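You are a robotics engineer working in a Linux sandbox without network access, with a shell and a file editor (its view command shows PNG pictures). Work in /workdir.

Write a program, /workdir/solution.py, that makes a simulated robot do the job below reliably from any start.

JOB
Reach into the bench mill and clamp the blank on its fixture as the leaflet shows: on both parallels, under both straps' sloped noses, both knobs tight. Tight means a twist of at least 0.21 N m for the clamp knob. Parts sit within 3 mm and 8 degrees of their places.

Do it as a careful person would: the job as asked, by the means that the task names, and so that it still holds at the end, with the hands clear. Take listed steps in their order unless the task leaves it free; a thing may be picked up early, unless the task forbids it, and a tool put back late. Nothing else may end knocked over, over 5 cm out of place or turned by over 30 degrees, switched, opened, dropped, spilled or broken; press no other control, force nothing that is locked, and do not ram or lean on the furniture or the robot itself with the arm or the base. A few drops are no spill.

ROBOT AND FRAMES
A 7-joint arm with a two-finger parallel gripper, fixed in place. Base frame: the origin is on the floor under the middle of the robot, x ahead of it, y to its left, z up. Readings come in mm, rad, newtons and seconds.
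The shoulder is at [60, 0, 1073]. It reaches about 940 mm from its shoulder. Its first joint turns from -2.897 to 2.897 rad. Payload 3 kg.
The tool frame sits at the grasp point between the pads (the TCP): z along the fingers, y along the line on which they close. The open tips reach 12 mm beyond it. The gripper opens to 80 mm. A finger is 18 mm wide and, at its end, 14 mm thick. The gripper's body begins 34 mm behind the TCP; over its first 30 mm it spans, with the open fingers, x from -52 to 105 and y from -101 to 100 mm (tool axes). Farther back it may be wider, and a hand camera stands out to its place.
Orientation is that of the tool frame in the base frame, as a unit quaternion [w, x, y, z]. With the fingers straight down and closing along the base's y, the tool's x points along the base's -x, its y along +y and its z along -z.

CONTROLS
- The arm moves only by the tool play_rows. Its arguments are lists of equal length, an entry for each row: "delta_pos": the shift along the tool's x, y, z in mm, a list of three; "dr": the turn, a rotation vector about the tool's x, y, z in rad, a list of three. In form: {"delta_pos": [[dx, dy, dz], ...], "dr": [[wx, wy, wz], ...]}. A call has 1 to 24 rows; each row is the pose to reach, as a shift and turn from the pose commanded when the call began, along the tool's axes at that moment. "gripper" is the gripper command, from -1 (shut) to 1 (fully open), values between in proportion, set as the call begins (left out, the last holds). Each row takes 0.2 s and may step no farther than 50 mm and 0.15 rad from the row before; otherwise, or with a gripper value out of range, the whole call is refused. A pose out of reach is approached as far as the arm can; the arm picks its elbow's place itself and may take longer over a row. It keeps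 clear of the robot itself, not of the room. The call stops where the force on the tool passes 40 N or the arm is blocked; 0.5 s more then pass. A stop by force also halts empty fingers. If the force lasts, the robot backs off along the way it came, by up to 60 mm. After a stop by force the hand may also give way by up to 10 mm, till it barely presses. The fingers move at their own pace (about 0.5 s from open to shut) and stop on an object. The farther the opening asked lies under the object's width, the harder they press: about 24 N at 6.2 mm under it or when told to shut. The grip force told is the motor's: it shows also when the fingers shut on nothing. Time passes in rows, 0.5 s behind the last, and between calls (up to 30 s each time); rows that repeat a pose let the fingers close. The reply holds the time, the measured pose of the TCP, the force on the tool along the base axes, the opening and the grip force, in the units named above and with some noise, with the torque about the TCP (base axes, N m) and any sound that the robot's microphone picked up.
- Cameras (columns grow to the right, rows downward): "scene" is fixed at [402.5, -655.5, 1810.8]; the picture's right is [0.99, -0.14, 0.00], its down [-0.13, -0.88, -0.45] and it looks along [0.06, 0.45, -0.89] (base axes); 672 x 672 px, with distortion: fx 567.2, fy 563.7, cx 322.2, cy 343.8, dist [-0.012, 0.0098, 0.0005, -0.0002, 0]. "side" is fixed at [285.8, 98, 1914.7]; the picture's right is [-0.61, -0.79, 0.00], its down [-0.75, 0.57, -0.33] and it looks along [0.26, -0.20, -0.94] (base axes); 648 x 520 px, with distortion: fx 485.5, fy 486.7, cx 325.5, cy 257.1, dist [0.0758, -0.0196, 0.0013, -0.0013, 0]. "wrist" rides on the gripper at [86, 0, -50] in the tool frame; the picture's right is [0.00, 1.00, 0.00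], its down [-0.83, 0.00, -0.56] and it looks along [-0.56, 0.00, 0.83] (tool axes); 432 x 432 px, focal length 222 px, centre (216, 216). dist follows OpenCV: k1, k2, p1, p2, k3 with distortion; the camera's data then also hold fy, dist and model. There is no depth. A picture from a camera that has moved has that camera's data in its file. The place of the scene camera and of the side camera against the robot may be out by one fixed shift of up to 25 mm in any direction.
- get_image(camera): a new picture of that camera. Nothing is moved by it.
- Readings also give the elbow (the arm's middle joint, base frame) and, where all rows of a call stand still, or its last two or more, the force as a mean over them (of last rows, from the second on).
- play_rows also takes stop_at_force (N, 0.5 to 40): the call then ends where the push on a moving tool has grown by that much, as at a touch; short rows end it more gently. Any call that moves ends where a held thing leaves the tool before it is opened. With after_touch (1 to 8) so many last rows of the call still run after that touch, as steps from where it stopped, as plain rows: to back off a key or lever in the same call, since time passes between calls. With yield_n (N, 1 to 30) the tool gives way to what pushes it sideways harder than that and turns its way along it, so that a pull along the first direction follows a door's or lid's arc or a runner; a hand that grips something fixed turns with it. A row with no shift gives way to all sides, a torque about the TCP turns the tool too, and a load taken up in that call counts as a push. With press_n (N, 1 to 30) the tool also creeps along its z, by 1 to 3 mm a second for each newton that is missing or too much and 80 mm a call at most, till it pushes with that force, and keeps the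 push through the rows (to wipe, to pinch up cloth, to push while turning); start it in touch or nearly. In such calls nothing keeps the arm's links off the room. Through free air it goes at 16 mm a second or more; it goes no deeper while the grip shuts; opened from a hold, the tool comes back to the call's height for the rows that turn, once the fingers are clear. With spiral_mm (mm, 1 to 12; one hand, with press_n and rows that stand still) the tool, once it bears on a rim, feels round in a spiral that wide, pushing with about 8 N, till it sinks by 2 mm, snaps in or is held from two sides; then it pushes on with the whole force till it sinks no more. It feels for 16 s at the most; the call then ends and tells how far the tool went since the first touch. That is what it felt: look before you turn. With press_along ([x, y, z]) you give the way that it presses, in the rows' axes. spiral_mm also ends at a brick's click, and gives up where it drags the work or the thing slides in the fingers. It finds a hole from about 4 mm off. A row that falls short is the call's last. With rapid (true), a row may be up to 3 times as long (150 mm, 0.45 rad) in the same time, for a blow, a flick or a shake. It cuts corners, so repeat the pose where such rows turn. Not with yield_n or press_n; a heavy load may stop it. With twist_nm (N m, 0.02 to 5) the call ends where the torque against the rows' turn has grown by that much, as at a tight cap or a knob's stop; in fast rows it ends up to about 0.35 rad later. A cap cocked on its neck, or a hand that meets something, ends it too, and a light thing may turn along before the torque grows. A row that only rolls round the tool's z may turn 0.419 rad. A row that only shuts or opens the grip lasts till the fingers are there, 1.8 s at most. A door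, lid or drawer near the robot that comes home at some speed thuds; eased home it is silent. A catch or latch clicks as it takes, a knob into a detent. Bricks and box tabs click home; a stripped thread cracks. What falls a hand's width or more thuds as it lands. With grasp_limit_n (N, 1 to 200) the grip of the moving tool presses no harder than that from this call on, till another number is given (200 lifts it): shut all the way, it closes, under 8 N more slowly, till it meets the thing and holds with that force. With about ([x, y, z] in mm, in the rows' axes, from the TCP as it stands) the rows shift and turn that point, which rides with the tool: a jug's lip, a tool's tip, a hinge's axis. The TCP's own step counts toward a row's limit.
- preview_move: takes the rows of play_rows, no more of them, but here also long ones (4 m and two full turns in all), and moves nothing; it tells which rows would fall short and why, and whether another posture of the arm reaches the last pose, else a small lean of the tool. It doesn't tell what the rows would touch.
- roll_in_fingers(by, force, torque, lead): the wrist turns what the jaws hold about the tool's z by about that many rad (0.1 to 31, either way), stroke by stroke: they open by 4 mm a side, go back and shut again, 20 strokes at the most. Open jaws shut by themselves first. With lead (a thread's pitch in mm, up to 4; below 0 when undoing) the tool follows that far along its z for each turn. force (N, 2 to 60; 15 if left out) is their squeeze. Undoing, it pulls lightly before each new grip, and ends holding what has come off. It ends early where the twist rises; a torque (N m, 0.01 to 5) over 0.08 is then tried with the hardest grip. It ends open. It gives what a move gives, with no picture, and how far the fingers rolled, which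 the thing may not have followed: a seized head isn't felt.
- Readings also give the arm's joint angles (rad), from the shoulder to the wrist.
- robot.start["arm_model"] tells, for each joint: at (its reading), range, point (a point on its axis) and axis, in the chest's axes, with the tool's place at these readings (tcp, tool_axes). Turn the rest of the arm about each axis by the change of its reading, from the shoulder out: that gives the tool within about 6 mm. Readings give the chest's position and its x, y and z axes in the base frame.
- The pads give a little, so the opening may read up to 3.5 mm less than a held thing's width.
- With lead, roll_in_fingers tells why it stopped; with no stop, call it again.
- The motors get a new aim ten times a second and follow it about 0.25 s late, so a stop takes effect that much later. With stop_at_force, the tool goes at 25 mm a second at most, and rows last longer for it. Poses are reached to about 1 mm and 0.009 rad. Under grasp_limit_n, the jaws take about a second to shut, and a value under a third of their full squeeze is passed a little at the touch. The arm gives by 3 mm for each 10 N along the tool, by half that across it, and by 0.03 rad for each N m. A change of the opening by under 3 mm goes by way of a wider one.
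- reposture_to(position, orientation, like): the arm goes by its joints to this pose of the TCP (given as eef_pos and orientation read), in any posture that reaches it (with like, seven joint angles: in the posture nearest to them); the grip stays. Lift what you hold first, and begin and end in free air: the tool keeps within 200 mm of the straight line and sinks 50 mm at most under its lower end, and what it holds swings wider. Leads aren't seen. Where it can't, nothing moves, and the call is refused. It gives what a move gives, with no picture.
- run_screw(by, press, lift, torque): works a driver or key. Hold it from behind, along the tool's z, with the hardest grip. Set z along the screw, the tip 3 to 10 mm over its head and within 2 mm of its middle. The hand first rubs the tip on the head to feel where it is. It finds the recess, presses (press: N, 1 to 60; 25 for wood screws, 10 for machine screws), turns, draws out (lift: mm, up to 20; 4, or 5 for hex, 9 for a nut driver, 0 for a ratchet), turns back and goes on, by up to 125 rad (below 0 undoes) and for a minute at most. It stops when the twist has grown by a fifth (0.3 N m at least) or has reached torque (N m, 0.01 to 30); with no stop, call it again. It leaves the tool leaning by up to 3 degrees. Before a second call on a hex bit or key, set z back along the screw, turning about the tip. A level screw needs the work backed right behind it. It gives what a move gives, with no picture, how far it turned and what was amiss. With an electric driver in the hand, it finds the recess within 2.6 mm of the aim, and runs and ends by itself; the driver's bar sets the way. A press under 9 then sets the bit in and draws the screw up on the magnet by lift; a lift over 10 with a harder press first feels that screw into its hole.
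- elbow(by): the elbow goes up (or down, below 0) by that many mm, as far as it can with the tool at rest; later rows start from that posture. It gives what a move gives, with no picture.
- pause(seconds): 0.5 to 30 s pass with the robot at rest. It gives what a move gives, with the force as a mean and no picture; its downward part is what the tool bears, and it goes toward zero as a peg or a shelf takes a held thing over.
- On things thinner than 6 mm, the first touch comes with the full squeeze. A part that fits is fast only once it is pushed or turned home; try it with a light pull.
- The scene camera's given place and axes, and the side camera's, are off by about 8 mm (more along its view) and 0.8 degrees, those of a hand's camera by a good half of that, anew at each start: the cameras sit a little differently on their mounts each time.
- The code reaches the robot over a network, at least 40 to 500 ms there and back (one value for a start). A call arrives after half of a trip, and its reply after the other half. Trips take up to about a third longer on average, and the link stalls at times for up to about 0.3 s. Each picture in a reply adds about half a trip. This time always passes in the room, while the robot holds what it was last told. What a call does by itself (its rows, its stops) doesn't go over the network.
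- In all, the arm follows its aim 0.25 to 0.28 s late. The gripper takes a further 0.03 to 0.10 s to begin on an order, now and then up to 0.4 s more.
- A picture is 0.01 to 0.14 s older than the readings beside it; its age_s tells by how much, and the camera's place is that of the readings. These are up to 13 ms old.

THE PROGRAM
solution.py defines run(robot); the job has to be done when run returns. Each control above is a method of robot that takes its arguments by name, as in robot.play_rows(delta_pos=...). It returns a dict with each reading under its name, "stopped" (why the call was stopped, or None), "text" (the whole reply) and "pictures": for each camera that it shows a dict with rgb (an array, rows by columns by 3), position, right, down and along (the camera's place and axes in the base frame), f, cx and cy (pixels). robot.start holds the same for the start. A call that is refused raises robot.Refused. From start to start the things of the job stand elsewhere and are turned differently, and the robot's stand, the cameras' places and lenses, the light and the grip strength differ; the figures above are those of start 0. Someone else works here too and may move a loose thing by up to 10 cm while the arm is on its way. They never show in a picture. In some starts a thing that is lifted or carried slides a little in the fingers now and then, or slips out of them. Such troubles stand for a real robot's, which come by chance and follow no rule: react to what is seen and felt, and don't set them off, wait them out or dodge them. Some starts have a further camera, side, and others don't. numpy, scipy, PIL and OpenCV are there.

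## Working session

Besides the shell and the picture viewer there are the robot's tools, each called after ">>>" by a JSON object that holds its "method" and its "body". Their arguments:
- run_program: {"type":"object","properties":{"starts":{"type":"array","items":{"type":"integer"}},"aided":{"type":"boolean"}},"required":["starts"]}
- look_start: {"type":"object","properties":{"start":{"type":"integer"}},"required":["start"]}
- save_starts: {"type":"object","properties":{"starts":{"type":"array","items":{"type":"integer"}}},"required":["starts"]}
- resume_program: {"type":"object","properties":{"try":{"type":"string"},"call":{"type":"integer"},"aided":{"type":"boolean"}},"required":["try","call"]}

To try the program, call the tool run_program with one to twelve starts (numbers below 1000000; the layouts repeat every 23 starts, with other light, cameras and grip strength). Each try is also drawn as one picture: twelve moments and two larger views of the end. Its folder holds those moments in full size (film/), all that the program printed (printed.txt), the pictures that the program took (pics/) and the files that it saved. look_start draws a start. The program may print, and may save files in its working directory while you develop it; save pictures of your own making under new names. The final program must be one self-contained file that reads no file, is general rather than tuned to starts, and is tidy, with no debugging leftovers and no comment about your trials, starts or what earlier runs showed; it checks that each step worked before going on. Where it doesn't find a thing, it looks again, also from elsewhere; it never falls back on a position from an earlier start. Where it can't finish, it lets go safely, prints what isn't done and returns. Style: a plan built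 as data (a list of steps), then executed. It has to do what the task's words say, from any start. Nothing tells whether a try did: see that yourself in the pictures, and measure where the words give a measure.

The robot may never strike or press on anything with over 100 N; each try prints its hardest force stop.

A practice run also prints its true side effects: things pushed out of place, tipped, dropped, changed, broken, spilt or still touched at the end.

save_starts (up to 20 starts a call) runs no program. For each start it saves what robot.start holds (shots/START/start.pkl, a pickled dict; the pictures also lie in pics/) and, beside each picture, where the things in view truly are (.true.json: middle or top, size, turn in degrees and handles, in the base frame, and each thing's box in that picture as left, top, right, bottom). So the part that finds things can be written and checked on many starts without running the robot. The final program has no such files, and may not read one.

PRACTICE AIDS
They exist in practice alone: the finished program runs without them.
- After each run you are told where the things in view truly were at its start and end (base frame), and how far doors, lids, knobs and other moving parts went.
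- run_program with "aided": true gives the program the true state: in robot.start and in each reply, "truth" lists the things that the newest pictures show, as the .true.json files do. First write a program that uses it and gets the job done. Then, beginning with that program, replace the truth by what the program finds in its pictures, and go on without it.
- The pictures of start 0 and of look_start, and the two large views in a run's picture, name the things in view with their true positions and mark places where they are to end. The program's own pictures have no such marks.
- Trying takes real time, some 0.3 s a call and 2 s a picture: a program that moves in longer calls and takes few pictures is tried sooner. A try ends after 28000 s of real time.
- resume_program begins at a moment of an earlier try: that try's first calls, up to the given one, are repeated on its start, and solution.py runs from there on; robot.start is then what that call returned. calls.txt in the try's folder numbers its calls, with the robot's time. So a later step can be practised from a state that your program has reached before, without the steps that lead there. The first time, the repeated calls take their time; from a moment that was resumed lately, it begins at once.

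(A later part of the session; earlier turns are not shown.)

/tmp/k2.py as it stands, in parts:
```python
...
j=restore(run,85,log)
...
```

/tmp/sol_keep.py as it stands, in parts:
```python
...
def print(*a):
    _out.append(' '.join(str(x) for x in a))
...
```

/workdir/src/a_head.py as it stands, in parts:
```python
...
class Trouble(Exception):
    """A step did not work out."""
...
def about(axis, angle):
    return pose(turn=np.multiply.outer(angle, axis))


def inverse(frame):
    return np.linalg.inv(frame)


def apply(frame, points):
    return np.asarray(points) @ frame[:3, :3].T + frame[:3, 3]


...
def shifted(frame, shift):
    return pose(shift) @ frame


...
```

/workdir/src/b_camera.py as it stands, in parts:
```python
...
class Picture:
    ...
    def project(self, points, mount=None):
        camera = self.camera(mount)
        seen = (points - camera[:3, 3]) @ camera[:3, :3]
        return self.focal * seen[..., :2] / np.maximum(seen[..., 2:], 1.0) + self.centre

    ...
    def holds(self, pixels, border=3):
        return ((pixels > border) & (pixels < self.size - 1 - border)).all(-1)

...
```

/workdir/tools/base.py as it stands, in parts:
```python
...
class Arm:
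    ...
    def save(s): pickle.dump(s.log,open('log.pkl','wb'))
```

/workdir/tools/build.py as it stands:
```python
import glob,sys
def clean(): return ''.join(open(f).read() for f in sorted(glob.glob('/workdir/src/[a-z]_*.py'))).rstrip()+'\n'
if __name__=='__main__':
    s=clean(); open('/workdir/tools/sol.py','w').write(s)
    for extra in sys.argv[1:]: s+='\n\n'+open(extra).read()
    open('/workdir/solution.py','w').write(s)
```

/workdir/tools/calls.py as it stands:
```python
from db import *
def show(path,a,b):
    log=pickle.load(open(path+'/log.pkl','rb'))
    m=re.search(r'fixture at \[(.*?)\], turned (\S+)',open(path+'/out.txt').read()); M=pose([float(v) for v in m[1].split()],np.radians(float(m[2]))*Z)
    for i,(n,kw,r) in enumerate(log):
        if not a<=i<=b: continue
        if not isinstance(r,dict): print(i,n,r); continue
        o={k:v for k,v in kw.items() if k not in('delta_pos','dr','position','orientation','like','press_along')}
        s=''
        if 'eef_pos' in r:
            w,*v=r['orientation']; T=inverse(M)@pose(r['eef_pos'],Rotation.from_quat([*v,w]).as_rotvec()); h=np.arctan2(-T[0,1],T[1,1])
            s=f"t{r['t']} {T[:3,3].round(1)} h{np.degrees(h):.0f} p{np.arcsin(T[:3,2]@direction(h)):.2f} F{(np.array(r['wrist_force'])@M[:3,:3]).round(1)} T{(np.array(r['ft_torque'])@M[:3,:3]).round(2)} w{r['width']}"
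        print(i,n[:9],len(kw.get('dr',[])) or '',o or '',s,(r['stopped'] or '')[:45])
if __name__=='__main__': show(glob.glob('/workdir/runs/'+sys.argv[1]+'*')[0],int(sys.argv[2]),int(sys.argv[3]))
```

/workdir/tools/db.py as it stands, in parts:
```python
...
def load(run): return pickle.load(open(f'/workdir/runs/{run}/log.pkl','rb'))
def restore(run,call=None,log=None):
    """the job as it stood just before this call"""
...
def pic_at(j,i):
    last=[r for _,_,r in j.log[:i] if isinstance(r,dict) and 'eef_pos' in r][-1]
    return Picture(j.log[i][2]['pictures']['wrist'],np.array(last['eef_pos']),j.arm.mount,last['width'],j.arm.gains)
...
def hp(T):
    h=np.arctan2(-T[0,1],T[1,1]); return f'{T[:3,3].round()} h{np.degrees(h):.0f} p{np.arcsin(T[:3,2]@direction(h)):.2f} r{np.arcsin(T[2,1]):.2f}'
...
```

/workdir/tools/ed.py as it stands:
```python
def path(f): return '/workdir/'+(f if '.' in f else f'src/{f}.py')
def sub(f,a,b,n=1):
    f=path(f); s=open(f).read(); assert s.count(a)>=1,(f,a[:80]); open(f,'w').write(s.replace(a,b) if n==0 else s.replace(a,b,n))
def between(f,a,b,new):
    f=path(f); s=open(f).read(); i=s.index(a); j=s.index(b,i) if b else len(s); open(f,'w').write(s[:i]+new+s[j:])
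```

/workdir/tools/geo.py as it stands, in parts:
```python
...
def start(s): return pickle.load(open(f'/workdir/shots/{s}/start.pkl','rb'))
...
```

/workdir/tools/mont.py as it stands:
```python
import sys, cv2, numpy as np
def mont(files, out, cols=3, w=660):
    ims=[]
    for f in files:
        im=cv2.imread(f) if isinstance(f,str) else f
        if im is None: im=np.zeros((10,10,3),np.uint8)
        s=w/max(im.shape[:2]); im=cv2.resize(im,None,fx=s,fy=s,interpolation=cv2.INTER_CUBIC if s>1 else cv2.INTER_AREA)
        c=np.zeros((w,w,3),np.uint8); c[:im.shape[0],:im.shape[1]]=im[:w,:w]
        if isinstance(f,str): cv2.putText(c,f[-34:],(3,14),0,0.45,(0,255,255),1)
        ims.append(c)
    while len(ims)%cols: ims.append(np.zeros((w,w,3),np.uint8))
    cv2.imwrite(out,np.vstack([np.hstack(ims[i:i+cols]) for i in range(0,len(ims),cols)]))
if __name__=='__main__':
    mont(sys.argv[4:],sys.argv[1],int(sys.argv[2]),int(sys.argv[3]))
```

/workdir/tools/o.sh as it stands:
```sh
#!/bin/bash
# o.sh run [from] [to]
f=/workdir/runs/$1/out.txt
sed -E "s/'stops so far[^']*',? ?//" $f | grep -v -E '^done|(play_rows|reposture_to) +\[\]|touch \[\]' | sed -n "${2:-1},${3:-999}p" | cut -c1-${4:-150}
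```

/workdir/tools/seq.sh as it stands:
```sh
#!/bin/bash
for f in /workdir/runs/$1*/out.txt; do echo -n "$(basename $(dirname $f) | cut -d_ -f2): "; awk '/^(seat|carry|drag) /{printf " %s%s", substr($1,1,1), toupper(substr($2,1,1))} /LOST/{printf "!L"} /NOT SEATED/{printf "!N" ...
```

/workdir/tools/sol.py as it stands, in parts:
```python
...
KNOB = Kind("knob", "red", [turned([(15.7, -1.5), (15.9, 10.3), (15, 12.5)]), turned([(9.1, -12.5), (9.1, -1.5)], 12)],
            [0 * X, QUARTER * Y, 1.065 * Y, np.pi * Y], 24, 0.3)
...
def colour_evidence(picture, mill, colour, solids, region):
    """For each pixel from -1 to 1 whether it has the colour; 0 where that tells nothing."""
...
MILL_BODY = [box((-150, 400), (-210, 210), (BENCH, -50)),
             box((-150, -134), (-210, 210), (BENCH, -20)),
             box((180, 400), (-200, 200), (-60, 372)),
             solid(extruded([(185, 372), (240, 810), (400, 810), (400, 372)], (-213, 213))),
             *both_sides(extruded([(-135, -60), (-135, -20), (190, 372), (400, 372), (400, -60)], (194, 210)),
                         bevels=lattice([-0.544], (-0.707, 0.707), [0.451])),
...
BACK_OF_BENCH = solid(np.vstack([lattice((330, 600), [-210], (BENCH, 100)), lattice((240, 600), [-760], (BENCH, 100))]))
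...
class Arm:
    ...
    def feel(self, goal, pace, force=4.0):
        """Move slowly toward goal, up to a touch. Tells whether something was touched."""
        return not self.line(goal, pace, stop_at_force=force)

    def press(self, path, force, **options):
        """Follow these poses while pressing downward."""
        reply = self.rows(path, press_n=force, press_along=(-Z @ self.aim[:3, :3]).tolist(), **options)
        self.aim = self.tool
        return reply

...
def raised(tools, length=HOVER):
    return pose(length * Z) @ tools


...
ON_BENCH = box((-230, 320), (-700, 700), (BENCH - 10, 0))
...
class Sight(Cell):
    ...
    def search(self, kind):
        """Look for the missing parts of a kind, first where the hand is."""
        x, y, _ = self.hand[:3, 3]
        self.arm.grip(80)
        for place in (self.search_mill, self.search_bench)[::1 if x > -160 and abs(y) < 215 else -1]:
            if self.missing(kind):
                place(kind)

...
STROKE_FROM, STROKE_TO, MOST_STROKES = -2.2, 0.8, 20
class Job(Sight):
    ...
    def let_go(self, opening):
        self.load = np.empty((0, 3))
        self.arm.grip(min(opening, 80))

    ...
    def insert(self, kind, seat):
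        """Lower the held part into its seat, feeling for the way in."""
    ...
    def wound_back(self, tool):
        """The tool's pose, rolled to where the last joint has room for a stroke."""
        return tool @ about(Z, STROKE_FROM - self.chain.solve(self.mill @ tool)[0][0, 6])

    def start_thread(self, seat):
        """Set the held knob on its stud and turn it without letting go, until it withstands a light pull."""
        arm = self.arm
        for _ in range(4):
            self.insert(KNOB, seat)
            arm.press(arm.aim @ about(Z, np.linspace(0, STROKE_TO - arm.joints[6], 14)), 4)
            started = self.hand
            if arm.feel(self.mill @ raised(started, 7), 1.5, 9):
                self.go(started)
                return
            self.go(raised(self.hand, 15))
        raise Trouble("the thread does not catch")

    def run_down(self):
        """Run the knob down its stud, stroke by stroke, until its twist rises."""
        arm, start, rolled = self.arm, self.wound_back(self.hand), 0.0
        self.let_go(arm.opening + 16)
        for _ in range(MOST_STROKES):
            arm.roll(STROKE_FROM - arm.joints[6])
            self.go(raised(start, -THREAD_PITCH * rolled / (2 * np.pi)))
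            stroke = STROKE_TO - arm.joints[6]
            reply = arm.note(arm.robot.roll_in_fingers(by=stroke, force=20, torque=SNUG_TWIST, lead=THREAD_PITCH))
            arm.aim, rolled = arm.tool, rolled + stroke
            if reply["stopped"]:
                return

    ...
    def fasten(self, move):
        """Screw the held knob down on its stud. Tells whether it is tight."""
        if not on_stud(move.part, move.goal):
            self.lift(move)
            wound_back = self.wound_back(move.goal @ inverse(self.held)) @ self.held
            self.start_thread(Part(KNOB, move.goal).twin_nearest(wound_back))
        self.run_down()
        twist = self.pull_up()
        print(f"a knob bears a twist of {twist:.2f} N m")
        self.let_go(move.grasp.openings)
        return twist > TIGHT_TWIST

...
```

View /workdir/runs/037_start1006/film.png

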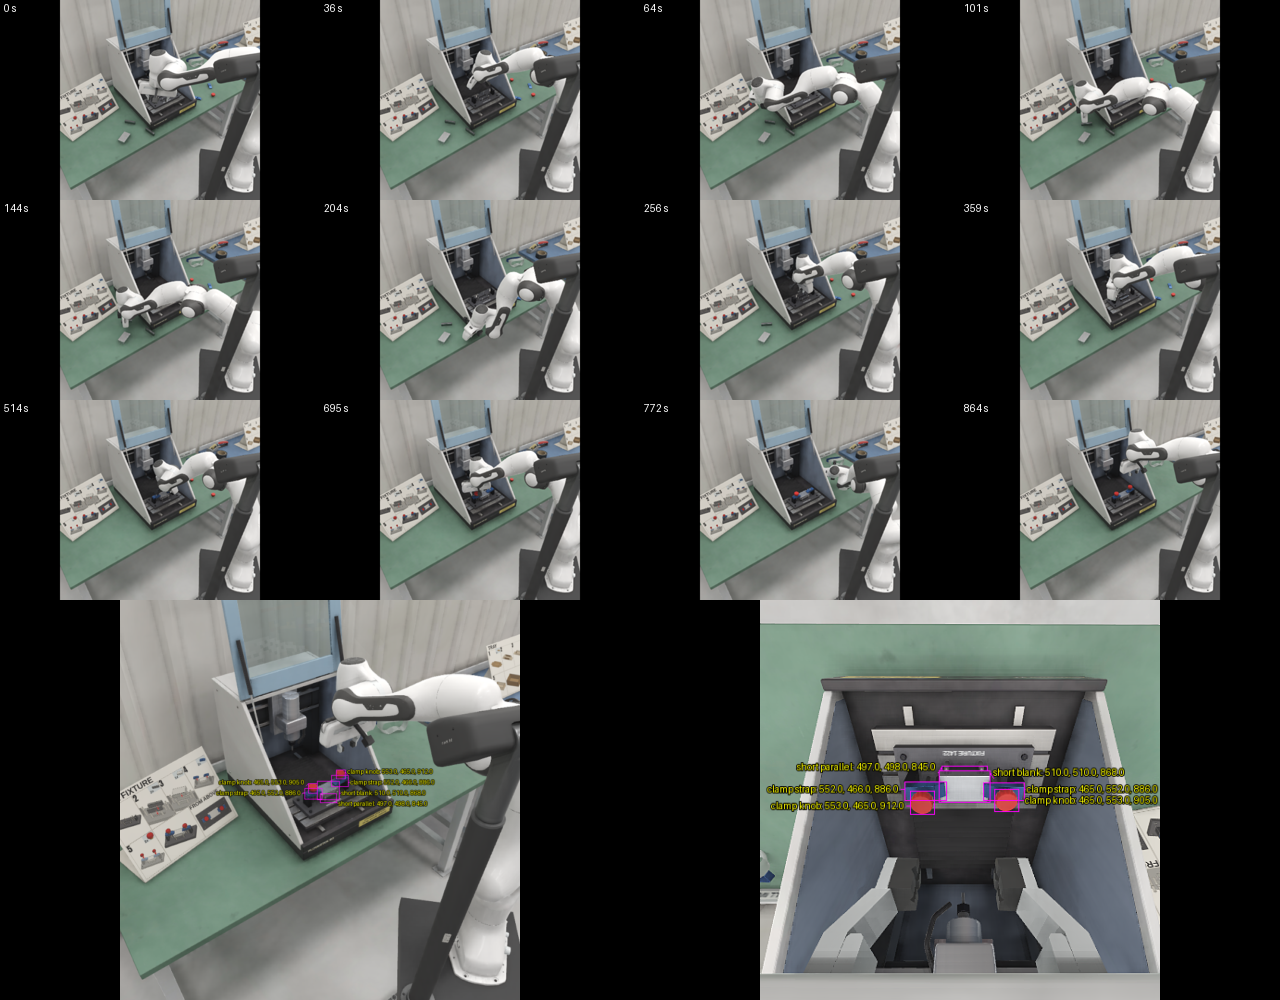

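View /workdir/runs/037_start1000/film.png

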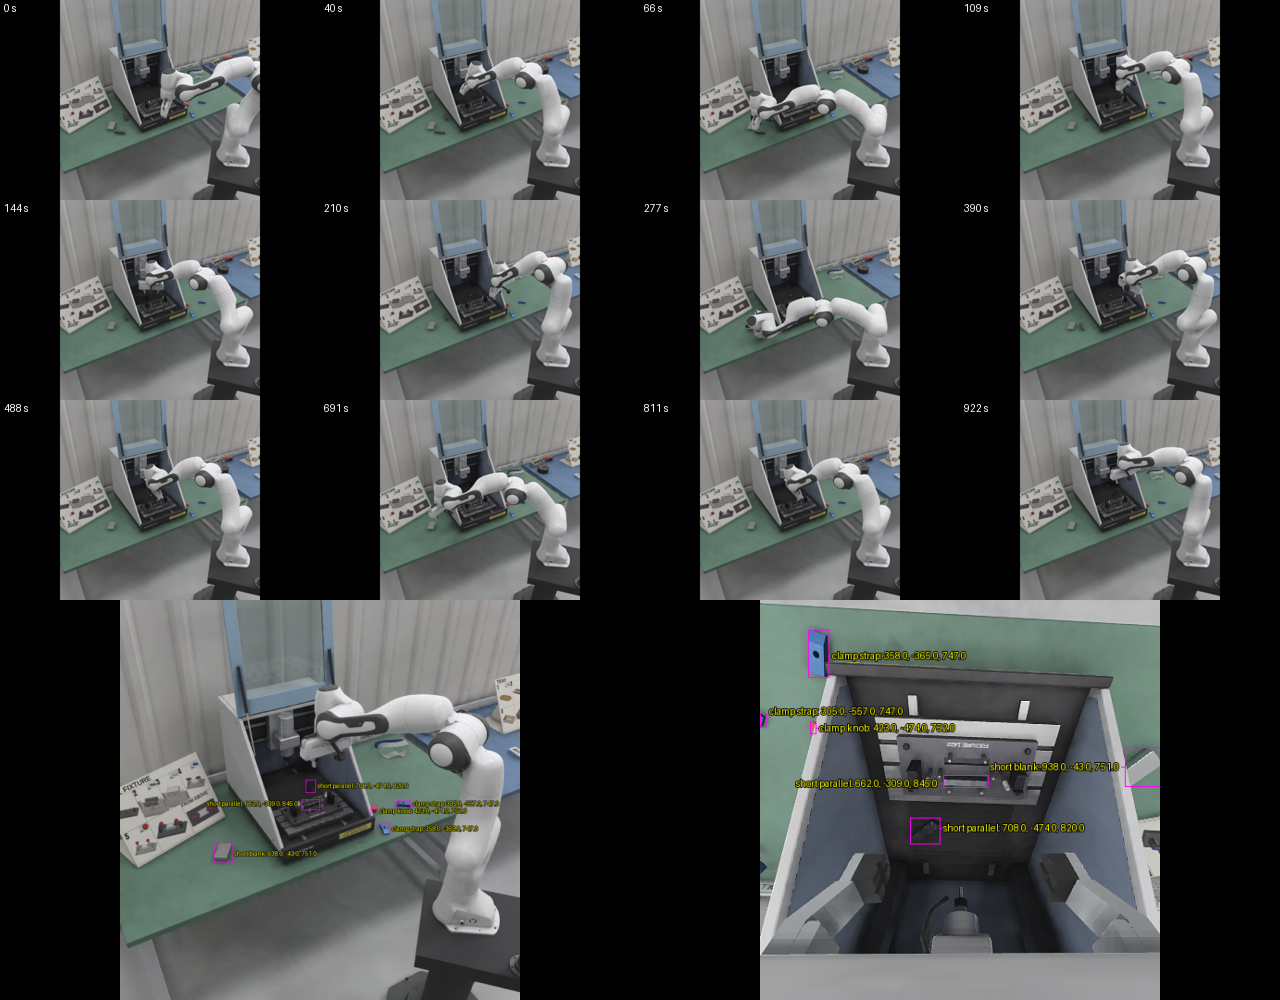

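```bash
cd /workdir && python3 tools/build.py tools/logwrap.py && python3 - <<'EOF'
from PIL import Image
ims=[Image.open(f'/workdir/runs/037_start1006/pics/{n}_wrist.png') for n in (373,383,393)]
o=Image.new('RGB',(432*3,432))
for i,m in enumerate(ims): o.paste(m,(432*i,0))
o.save('/workdir/view/k.png')
EOF
```

```text
Traceback (most recent call last):
  File "<stdin>", line 2, in <module>
FileNotFoundError: [Errno 2] No such file or directory: '/workdir/runs/037_start1006/pics/373_wrist.png'
```

View /workdir/view/k.png

```text
The path /workdir/view/k.png does not exist. Please provide a valid path.
```

>>> {"method": "run_program", "body": {"starts": [1006,1000], "aided": true}}

```text
start 1006: the program ran to its end; ended at 576 s after 299 calls; force stops 0; side effects: none; picture: runs/038_start1006/film.png
truly, at the start (base frame, mm): short blank middle [163.0, 720.0, 751.0], turned 163.0 degrees; short parallel middle [306.0, 719.0, 752.0], turned -94.0 degrees; clamp strap middle [843.0, 142.0, 747.0], turned 13.0 degrees; short parallel middle [241.0, 560.0, 752.0], turned -123.0 degrees; clamp strap middle [659.0, 245.0, 747.0], turned 83.0 degrees; clamp knob middle [896.0, 302.0, 752.0], turned -122.0 degrees; clamp knob middle [713.0, 120.0, 752.0], turned 75.0 degrees
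truly, at the end (base frame, mm): short blank middle [163.0, 720.0, 751.0], turned 163.0 degrees; short parallel middle [521.0, 521.0, 845.0], turned -44.0 degrees; clamp strap middle [843.0, 142.0, 747.0], turned 13.0 degrees; short parallel middle [257.0, 647.0, 778.0], turned 53.0 degrees; clamp strap middle [659.0, 245.0, 747.0], turned 83.0 degrees; clamp knob middle [896.0, 302.0, 752.0], turned -122.0 degrees; clamp knob middle [713.0, 120.0, 752.0], turned 75.0 degrees
stopped: a parallel cannot be found; not done: both parallels in their pockets; the blank on the parallels; both straps on their studs, noses on the b

start 1000: the program ran to its end; ended at 1033 s after 396 calls; force stops 0; side effects: none; picture: runs/038_start1000/film.png
truly, at the start (base frame, mm): short blank middle [938.0, -43.0, 751.0], turned -81.0 degrees; short parallel middle [850.0, 4.0, 752.0], turned 6.0 degrees; clamp strap middle [358.0, -365.0, 747.0], turned -61.0 degrees; short parallel middle [877.0, -174.0, 752.0], turned -52.0 degrees; clamp strap middle [305.0, -557.0, 747.0], turned -171.0 degrees; clamp knob middle [423.0, -474.0, 752.0], turned -18.0 degrees
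truly, at the end (base frame, mm): short blank middle [650.0, -296.0, 868.0], turned -135.0 degrees; short parallel middle [662.0, -309.0, 845.0], turned 45.0 degrees; clamp strap middle [606.0, -341.0, 886.0], turned -135.0 degrees; short parallel middle [639.0, -285.0, 845.0], turned -136.0 degrees; clamp strap middle [695.0, -254.0, 886.0], turned 45.0 degrees; clamp knob middle [694.0, -253.0, 905.0], turned -147.0 degrees; clamp knob middle [607.0, -341.0, 905.0], turned 64.0 degrees
done: the hand clear
```

```bash
cd /workdir && bash tools/seq.sh 038; bash tools/o.sh 038_start1006 1 70 150; ls runs/037_start1006/pics | tail -8; cat tools/pic.py
```

```text
start1000:  sP dP sP dB? dB dB sB!L sB sS dS sS sK+ cK sK+
start1006:  cP sP sP cP!T!L(r)(r)(r)(r)!N(r)!N(r) STOP
fixture at [509.3 509.  840. ], turned 44.9 degrees, from 7 views
carry parallel [  4. 291. -88.] [  0. 320. -88.] 15 w 76.0 t 54.2
   refined [ 1.2 -0.  -0. ] [ 0.   0.  -0.3] 0.51
   gripped True 76.1 42.0
   lowered [ 1.7 -0.5 -0. ] [ 0.   0.1 -0.1] [0.5, -0.5, 0.1]
seat parallel [  2. 321. -88.] [17.  0.  5.] 5 w 12.0 t 85.3
   refined [-0.7  0.8  0. ] [-0.  -0.   0.2] 0.8
   gripped False 25.9 0.0
seat parallel [  1. 321. -88.] [17.  0.  5.] 8 w 12.0 t 100.4
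   refined [-0.3 -0.1  0. ] [ 0.  -0.  -0.1] 0.77
   gripped True 11.7 42.1
   lowered [0.3 0.5 5.4] [ 0.   0.1 -0. ] [-1.3, 2.4, -1.8]
   #80 play_rows  ['the tool went since the first touch: [-0.5, 0.7, -0.5]']
   seen [-0.5 -0.3  0.1] [-2.8 -0.   0.5] 0.63
carry parallel [-154.  226.  -88.] [-40. 320. -88.] 17 w 12.0 t 162.7
   refined [ 0.   1.1 -0. ] [ 0.  -0.   0.6] 0.5
   gripped True 12.0 42.0
   #99 play_rows stopped in row 9: the held thing left the tool ['heard: thud']
   LOST parallel at [-70. 318.  59.]
a parallel slipped out of the fingers
   rough [-229.4    6.8 -125.1] [18.7 -6.2 87.4]
   rough None
   rough [17.4 -0.2  5.1] [-124.7  125.4   -8.1]
   seen [-0.8  1.   0.9] [173.7  -1.3   2.5] 0.77
   rough [-223.  -437.7  -85.1] [110.9 114.4 -39.6]
   seen [-1.6  0.2  1.3] [178.8   0.4  -2.9] 0.18
   NOT SEATED [-222.9 -439.7  -85.4] [-17.3  28.5  89.4]
   rough [-221.  -464.7  -71.2] [117.1 120.1 -29.5]
   seen [-0.1 -0.2 -0.2] [179.3   0.1  -1.9] 0.19
   NOT SEATED [-221.2 -464.7  -70.9] [-10.4  20.6  90.3]
   rough None
stopped: a parallel cannot be found; not done: both parallels in their pockets; the blank on the parallels; both straps on their studs, noses on the b
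419_wrist.json
419_wrist.png
424_wrist.json
424_wrist.png
435_wrist.json
435_wrist.png
445_wrist.json
445_wrist.png
"""pic.py out cols width run:call ... : montage of the wrist pictures taken at (or last before) these calls"""
import sys,pickle,cv2,numpy as np
from mont import mont
logs={};ims=[]
for a in sys.argv[4:]:
    if ':' in a: run,c=a.split(':')
    else: c=a
    log=logs.setdefault(run,None) or pickle.load(open(f'/workdir/runs/{run}/log.pkl','rb')); logs={run:log}
    i=int(c) if int(c)>=0 else len(log)+int(c)
    while not(log[i][0]=='get_image'): i-=1
    im=np.ascontiguousarray(list(log[i][2]['pictures'].values())[0]['rgb'][...,2::-1]); cv2.putText(im,f'{run}:{i}',(3,12),0,.4,(0,255,255)); ims.append(im)
mont(ims,'/workdir/view/'+sys.argv[1],int(sys.argv[2]),int(sys.argv[3]))
```

```bash
cd /workdir/tools && export OMP_NUM_THREADS=1 && cat > /tmp/t.py <<'EOF'
from db import *
run='038_start1006'; log=load(run); j=restore(run,None,log)
P=apply(inverse(j.mill),[257,647,778]); print(P, P+0)
for i,(n,kw,r) in enumerate(log):
    if n=='get_image' and 95<i<200:
        p=pic_at(j,i); px=p.project(apply(j.mill,P)); print(i,hp(inverse(j.mill)@p.tool),px.round(),p.holds(px))
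EOF
PYTHONPATH=$PYTHONPATH:. timeout 300 python3 /tmp/t.py; ls ../runs/037_start1006/pics | grep png | tail -5
```

```text
[-81.16 275.86 -61.97] [-81.16 275.86 -61.97]
102 [-70. 318.  58.] h-180 p-0.38 r0.00 [257. 240.] True
109 [ 20. 340.  60.] h0 p0.20 r-0.00 [ 78. -36.] False
111 [-101.  402.  110.] h-0 p0.00 r0.00 [ 99. 179.] True
113 [-97. 260. 200.] h0 p-0.00 r-0.01 [226. 149.] True
116 [-170.  130.  110.] h90 p-0.20 r-0.00 [150. 294.] True
120 [-170. -130.  110.] h-90 p-0.20 r0.00 [ 425. -738.] False
122 [-100. -260.  200.] h-0 p-0.00 r-0.00 [588. 151.] False
125 [  18. -341.   60.] h0 p0.20 r-0.00 [1465.  -17.] False
128 [-105. -404.  106.] h-0 p0.00 r0.00 [824. 182.] False
131 [-88.  -8. 270.] h-0 p-0.00 r-0.00 [385. 131.] True
133 [-11.  -2. 144.] h-0 p-0.00 r-0.00 [490.  82.] False
135 [ 24.   0. 102.] h-0 p-0.33 r0.00 [489. 110.] False
137 [-19. -69. 134.] h29 p-0.16 r-0.00 [446. 255.] False
139 [-22.  68. 134.] h-29 p-0.15 r-0.00 [384.  16.] True
142 [-41.  49. 120.] h90 p-0.10 r0.00 [239. 309.] True
144 [-2. 11. 89.] h90 p-0.20 r0.01 [266. 365.] True
146 [-121.  111.  151.] h17 p-0.00 r0.00 [316. 210.] True
149 [-124. -108.  148.] h-17 p-0.00 r0.00 [583.  83.] False
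152 [ 39.  61. 130.] h29 p0.30 r0.00 [471.  98.] False
155 [ 40. -61. 131.] h-29 p0.30 r-0.00 [ 26069. -30190.] False
159 [-88.  -8. 270.] h-0 p0.00 r0.00 [385. 130.] True
161 [-11.  -4. 146.] h-0 p-0.00 r0.00 [489.  82.] False
163 [ 21.  -2. 103.] h-0 p-0.33 r-0.00 [491. 113.] False
165 [-21. -70. 136.] h29 p-0.16 r0.00 [444. 256.] False
167 [-20.  68. 135.] h-28 p-0.15 r-0.00 [383.  15.] True
170 [-41.  49. 119.] h90 p-0.10 r-0.00 [240. 309.] True
172 [ 0.  9. 86.] h90 p-0.20 r0.00 [268. 368.] True
174 [-121.  111.  148.] h18 p0.00 r0.00 [317. 211.] True
177 [-120. -110.  150.] h-17 p-0.01 r0.00 [586.  76.] False
180 [ 40.  61. 130.] h29 p0.29 r0.01 [472.  97.] False
183 [ 40. -61. 131.] h-29 p0.30 r-0.00 [ 19365. -22253.] False
186 [38. -1. 72.] h0 p-0.30 r-0.00 [544.  81.] False
192 [37. -2. 72.] h-180 p0.30 r0.00 [-18. 223.] False
197 [-170. -130.  110.] h-90 p-0.20 r-0.00 [ 429. -768.] False
413_wrist.png
419_wrist.png
424_wrist.png
435_wrist.png
445_wrist.png
```

```bash
cd /workdir/tools && export OMP_NUM_THREADS=1 && PYTHONPATH=$PYTHONPATH:. timeout 300 python3 pic.py a.png 2 600 038_start1006:102 111 113 116 && ls ../view/a.png
```

```text
../view/a.png
```

View /workdir/view/a.png

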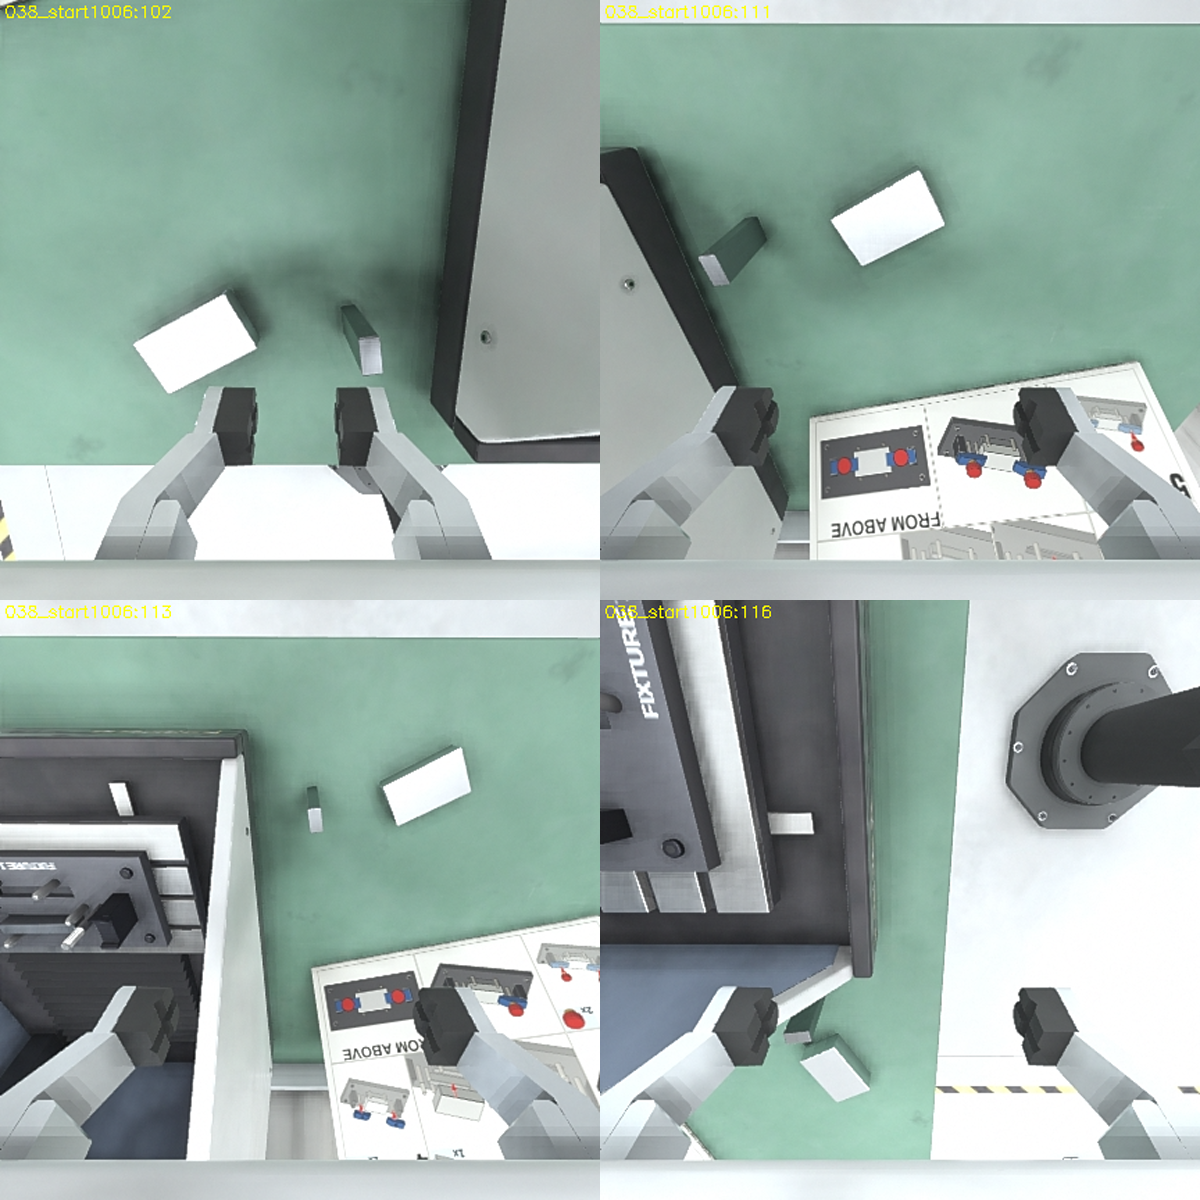

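```bash
cd /workdir && cat > solution.py <<'EOF'
import numpy as np
def run(robot):
    print(robot.start["text"][:900])
    robot.get_image(camera="wrist"); robot.get_image(camera="scene")
EOF
python3 - <<'EOF'
from PIL import Image
import glob
fs=sorted(glob.glob('/workdir/runs/037_start1006/pics/*_wrist.png'))[-3:]; print(fs)
o=Image.new('RGB',(432*3,432))
for i,f in enumerate(fs): o.paste(Image.open(f),(432*i,0))
o.save('/workdir/view/k.png')
EOF
```

```text
['/workdir/runs/037_start1006/pics/424_wrist.png', '/workdir/runs/037_start1006/pics/435_wrist.png', '/workdir/runs/037_start1006/pics/445_wrist.png']
```

>>> {"method": "resume_program", "body": {"try": "037_start1006", "call": 400, "aided": true}}

```text
start 1006: the program ran to its end; ended at 848 s after 2 calls; force stops 3, the hardest at 56 N; side effects: fx knob0 is still touched; picture: runs/039_start1006/film.png
truly, at the start (base frame, mm): short blank middle [163.0, 720.0, 751.0], turned 163.0 degrees; short parallel middle [306.0, 719.0, 752.0], turned -94.0 degrees; clamp strap middle [843.0, 142.0, 747.0], turned 13.0 degrees; short parallel middle [241.0, 560.0, 752.0], turned -123.0 degrees; clamp strap middle [659.0, 245.0, 747.0], turned 83.0 degrees; clamp knob middle [896.0, 302.0, 752.0], turned -122.0 degrees; clamp knob middle [713.0, 120.0, 752.0], turned 75.0 degrees
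truly, at the end (base frame, mm): short blank middle [509.0, 510.0, 868.0], turned 135.0 degrees; short parallel middle [497.0, 497.0, 845.0], turned -45.0 degrees; clamp strap middle [465.0, 553.0, 886.0], turned 135.0 degrees; short parallel middle [521.0, 521.0, 845.0], turned 135.0 degrees; clamp strap middle [553.0, 465.0, 886.0], turned -43.0 degrees; clamp knob middle [562.0, 466.0, 1019.0], turned 129.0 degrees; clamp knob middle [465.0, 553.0, 905.0], turned -115.0 degrees
t: 847.9
eef_pos: [559.4, 465.5, 1029.0]
orientation: [0.001, -0.048, 0.999, 0.003]
wrist_force: [-0.4, -0.1, -0.7]
ft_torque: [-0.01, -0.01, -0.03]
width: 31.0
grasp_force: 42.2
joint angles: [0.798, 0.447, -0.058, 1.56, 0.033, 1.131, 0.634]
elbow: [210.2, 147.8, 1322.0]
joints allow a turn about the tool's z of: [1.571, -4.538]
chest position: [0.0, 0.1, 1073.2]
chest axes: [[1.0, 0.0, 0.0], [0.0, 1.0, 0.0], [0.0, 0.0, 1.0]]
stops so far: 3, the hardest at 56 N
```

View /workdir/view/k.png

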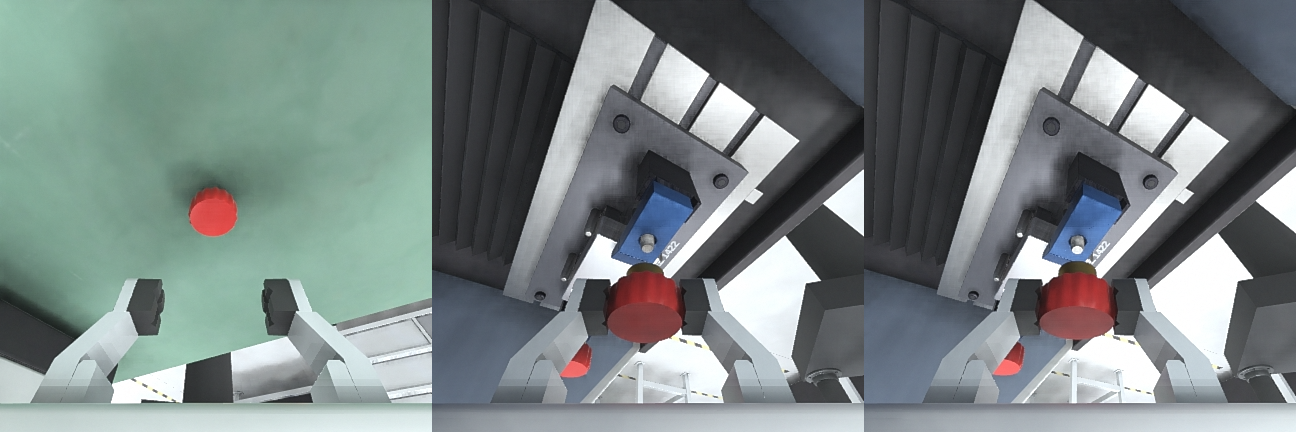

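```bash
cd /workdir && python3 tools/build.py tools/logwrap.py && cd tools && export OMP_NUM_THREADS=1 && cat > /tmp/t.py <<'EOF'
from db import *
import glob,os,collections
rows=collections.Counter(); out=[]
for run in sorted(glob.glob('/workdir/runs/03[1245-6]_start*')):
    log=load(os.path.basename(run))
    for i,(n,kw,r) in enumerate(log):
        if kw.get('stop_at_force')==9:
            m=re.search(r'row (\d+)',r['stopped'] or ''); k=int(m[1]) if m else None; rows[k]+=1
            if k is None or k>=6: out.append((run[-12:],i,k,log[i-1][2]['wrist_force'][2],r['wrist_force'][2],round(r['eef_pos'][2]-log[i-1][2]['eef_pos'][2],1),(r['stopped'] or '')[18:50]))
print(rows)
for o in out[:20]: print(o)
EOF
PYTHONPATH=$PYTHONPATH:. timeout 550 python3 /tmp/t.py
```

```text
Counter({6: 57, 5: 41, 4: 4, None: 2, 3: 2})
('031_start112', 231, 6, 3.3, -1.2, 0.0, 'the force on the tool changed by')
('031_start113', 317, 6, 3.6, -1.1, 0.0, 'the force on the tool changed by')
('031_start113', 430, 6, 3.8, -1.3, 0.0, 'the force on the tool changed by')
('031_start114', 346, 6, 4.5, -2.4, 0.0, 'the force on the tool changed by')
('031_start114', 429, 6, 2.8, 0.0, 0.0, 'the force on the tool changed by')
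('031_start116', 256, 6, 2.5, -1.0, 0.1, 'the force on the tool changed by')
('031_start117', 239, 6, 5.0, -0.1, 0.0, 'the force on the tool changed by')
('031_start118', 291, 6, 5.6, -1.1, 0.1, 'the force on the tool changed by')
('031_start120', 254, 6, 3.5, -0.7, 0.0, 'the force on the tool changed by')
('031_start120', 341, 6, 3.3, -0.2, 0.0, 'the force on the tool changed by')
('031_start121', 265, 6, 3.4, -2.9, 0.0, 'the force on the tool changed by')
('031_start121', 329, 6, 3.7, 0.0, 0.0, 'the force on the tool changed by')
('032_start124', 228, 6, 4.5, -2.5, 0.0, 'the force on the tool changed by')
('032_start124', 296, 6, 4.3, -0.6, 0.0, 'the force on the tool changed by')
('032_start125', 222, 6, 4.2, -0.8, 0.0, 'the force on the tool changed by')
('032_start126', 212, 6, 3.0, -0.4, 0.0, 'the force on the tool changed by')
('032_start126', 304, 6, 2.3, -1.0, 0.0, 'the force on the tool changed by')
('032_start127', 260, 6, 3.5, -1.5, 0.0, 'the force on the tool changed by')
('032_start127', 347, 6, 3.0, -1.3, 0.0, 'the force on the tool changed by')
('032_start128', 200, 6, 3.1, -1.1, 0.0, 'the force on the tool changed by')
```

```bash
cd /workdir/tools && export OMP_NUM_THREADS=1 && sed -i 's/if k is None or k>=6/if k is None/' /tmp/t.py && PYTHONPATH=$PYTHONPATH:. timeout 550 python3 /tmp/t.py
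```

```text
Counter({6: 57, 5: 41, 4: 4, None: 2, 3: 2})
('035_start136', 231, None, 2.7, -1.2, 5.3, '')
('035_start136', 239, None, 4.2, 0.5, 5.1, '')
```

```bash
cd /workdir/tools && export OMP_NUM_THREADS=1 && PYTHONPATH=$PYTHONPATH:. timeout 550 python3 calls.py 035_start136 226 252 | cut -c1-170; grep -n -A12 "^seat knob" ../runs/035_start136/out.txt | head -16
```

```text
226 get_image  {'camera': 'wrist'}  
227 play_rows 2  t410.5 [-1.  62.5 89. ] h150 p0.00 F[0.4 0.6 0.5] T[-0.   -0.01  0.  ] w31.2 
228 play_rows 3 {'stop_at_force': 4.0} t411.7 [-1.2 62.4 79.8] h150 p-0.00 F[-0.3 -0.4 -0.1] T[-0.04 -0.02  0.  ] w31.2 
229 play_rows 10 {'stop_at_force': 4.0} t412.9 [-1.2 62.4 79.8] h150 p0.00 F[ 0.4 -0.6  1.4] T[-0.01  0.04 -0.03] w31.2 stopped in row 3: the force on the tool chang
230 play_rows 14 {'press_n': 4} t416.2 [ 0.5 61.9 79.3] h-17 p0.01 F[ 3.1 -2.3  2.7] T[-0.14 -0.14 -0.03] w31.2 
231 play_rows 6 {'stop_at_force': 9} t418.0 [-1.1 63.  84.6] h-17 p0.00 F[ 0.3 -0.3 -1.2] T[ 0.01  0.04 -0.01] w31.2 
232 play_rows 2  t419.0 [-2.6 63.6 97.7] h-17 p-0.01 F[-0.1 -0.1 -0.3] T[0.01 0.01 0.01] w31.2 
233 play_rows 13  t422.3 [-2.6 65.  94.5] h73 p0.00 F[ 0.4 -0.4 -0.5] T[0.   0.04 0.  ] w31.2 
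234 play_rows 12  t425.3 [-2.  63.5 95.5] h150 p0.01 F[-0.6 -0.6 -0.5] T[-0.04  0.01  0.  ] w31.2 
235 get_image  {'camera': 'wrist'}  
236 play_rows 2  t426.5 [-2.  63.8 88. ] h150 p0.02 F[ 0.1  0.8 -0.4] T[ 0.01 -0.    0.03] w31.2 
237 play_rows 3 {'stop_at_force': 4.0} t427.8 [-2.2 63.6 80.2] h150 p0.02 F[-0.5 -0.2 -0.5] T[-0.04  0.02 -0.01] w31.2 stopped in row 3: the force on the tool chang
238 play_rows 14 {'press_n': 4} t431.2 [-1.3 63.9 80.1] h-18 p-0.02 F[ 1.8 -0.   4.2] T[-0.01 -0.03 -0.04] w31.2 
239 play_rows 6 {'stop_at_force': 9} t433.0 [-2.1 64.3 85.2] h-18 p-0.02 F[0.6 0.1 0.5] T[-0.01  0.01  0.02] w31.2 
240 play_rows 2  t434.0 [-3.  64.8 97.8] h-18 p-0.03 F[0.1 0.9 0.3] T[0.01 0.04 0.01] w31.2 
241 play_rows 13  t437.3 [-2.6 63.8 94.8] h72 p0.00 F[ 0.7  0.4 -0.1] T[ 0.01 -0.01 -0.04] w31.2 
242 play_rows 12  t440.5 [-2.1 62.7 95.8] h150 p0.01 F[-0.4 -0.1  0. ] T[-0.03 -0.01  0.01] w31.2 
243 get_image  {'camera': 'wrist'}  
244 play_rows 2  t441.7 [-2.2 62.7 88.2] h150 p0.01 F[-1.1 -0.1  0. ] T[ 0.02  0.01 -0.05] w31.2 
245 play_rows 3 {'stop_at_force': 4.0} t443.0 [-0.7 62.4 79.7] h150 p0.01 F[ 3.6 -0.4 -0.9] T[-0.04 -0.01 -0.05] w31.2 stopped in row 3: the force on the tool chang
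246 play_rows 14 {'press_n': 4} t446.4 [ 1.2 61.5 79. ] h-18 p0.00 F[ 6.3 -1.5  4.8] T[-0.14 -0.07 -0.05] w31.2 
247 play_rows 6 {'stop_at_force': 9} t447.8 [ 1.2 61.5 79. ] h-18 p-0.00 F[ 4.9 -0.  -0.8] T[-0.16 -0.07  0.06] w31.2 stopped in row 4: the force on the tool chang
248 play_rows 2  t448.8 [ 1.2 61.5 79. ] h-18 p-0.00 F[11.7  2.7 -3.5] T[-0.45  0.13 -0.04] w31.2 
249 play_rows 3 {'gripper': 0.18000000000000016} t450.6 [ 1.3 61.6 79. ] h-18 p-0.00 F[-0.1  0.6 -0.2] T[ 0.01  0.02 -0.02] w47.0 
250 play_rows 13  t453.8 [-1.5 62.7 79.8] h146 p0.01 F[ 0.1 -0.4  0.8] T[-0.01  0.02  0.01] w47.0 
251 play_rows 2  t454.8 [-1.7 62.6 79.9] h153 p0.01 F[ 0.4 -0.2  0.2] T[ 0.04 -0.    0.01] w47.0 
252 roll_in_f  {'by': np.float64(2.987), 'force': 20, 'torque': 0.3, 'lead': 1.25} t463.2 [ 2.2 61.3 79.2] h-18 p-0.01 F[0.4 0.1 0.4] T[ 0.01 -0.04 -0.01] w48.2 
43:seat knob [ -80. -320.  -87.] [ 0. 62. 65.] 7 w 32.0 t 383.1
44-   refined [-0.4 -0.2  0. ] [ 0.  -0.  -0.7] 0.74
45-   gripped True 31.2 34.2
46-   lowered [-0.2  0.2  8.3] [ 0.1  0.  -0.2] [-0.2, -0.7, 1.4]
47-   lowered [1.4 0.5 8.5] [ 0.8 -0.4  0.1] [-0.5, 0.2, -0.5]
48-   lowered [-0.4 -0.2  7.9] [-0.  -0.1 -0.1] [2.3, -2.8, -0.9]
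49-   started [ 1.3 61.5 79. ]
50-   #252 roll_in_fingers  ['fingers rolled: 2.985', 'strokes: 2']
51-   #255 roll_in_fingers  ['fingers rolled: 2.967', 'strokes: 2']
52-   #258 roll_in_fingers  ['fingers rolled: 2.967', 'strokes: 2']
53-   #261 roll_in_fingers  ['fingers rolled: 2.967', 'strokes: 2']
54-   #264 roll_in_fingers  ['fingers rolled: 2.95', 'strokes: 2']
55-   #267 roll_in_fingers  ['fingers rolled: 2.95', 'strokes: 2']
--
67:seat knob [  80. -400.  -87.] [  0. -62.  65.] 7 w 32.0 t 644.1
68-   refined [0.2 0.5 0. ] [ 0.  -0.  -4.7] 0.77
```

```bash
cd /workdir && cat > /tmp/e.py <<'EOF'
from ed import *
between('i_job','''    def start_thread(self, seat):''','''        self.let_go(arm.opening + 16)''','''    def start_thread(self, seat):
        """Set the held knob on its stud and turn it without letting go, until it withstands a light pull."""
        arm, stud = self.arm, self.mill @ seat
        for _ in range(4):
            self.insert(KNOB, seat)
            turns = about(Z, np.linspace(0, max(arm.joints[6] - STROKE_TO, -3.2), 24))
            arm.press(stud @ turns @ inverse(stud) @ arm.aim, 4)
            if arm.feel(raised(arm.aim, 20), 1.5, 9):
                return
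        raise Trouble("the thread does not catch")

    def run_down(self, seat):
        """Run the knob down its stud, stroke by stroke, until its twist rises."""
        arm, rolled = self.arm, 0.0
        start = self.wound_back(shifted(self.hand, (seat - self.hand)[:3, 3] * (1, 1, 0)))
''')
sub('i_job','self.run_down()','self.run_down(move.goal)')
EOF
PYTHONPATH=$PYTHONPATH:tools python3 /tmp/e.py && python3 tools/build.py tools/logwrap.py && cd tools && export OMP_NUM_THREADS=1 && cat > /tmp/t.py <<'EOF'
from db import *
from mont import mont
run='038_start1006'; log=load(run); j=restore(run,130,log)
ims=[]
for i in (111,113,116,120,122,128):
    p=pic_at(j,i); e=colour_evidence(p,j.mill,'steel',MILL_BODY+[BACK_OF_BENCH,j.leaflet],ON_BENCH)
    g=p.grey; rel=g/cv2.medianBlur(g.clip(0,255).astype(np.uint8),71).clip(1)
    dark=np.clip((0.8-rel)/0.15,0,1)
    im=np.stack([(e<0)*120,dark*255*(e!=0),(e>0)*255],2).astype(np.uint8); ims.append(im)
mont(ims,'/workdir/view/a.png',3,432)
EOF
PYTHONPATH=$PYTHONPATH:. timeout 550 python3 /tmp/t.py
```

```text
(no output)
```

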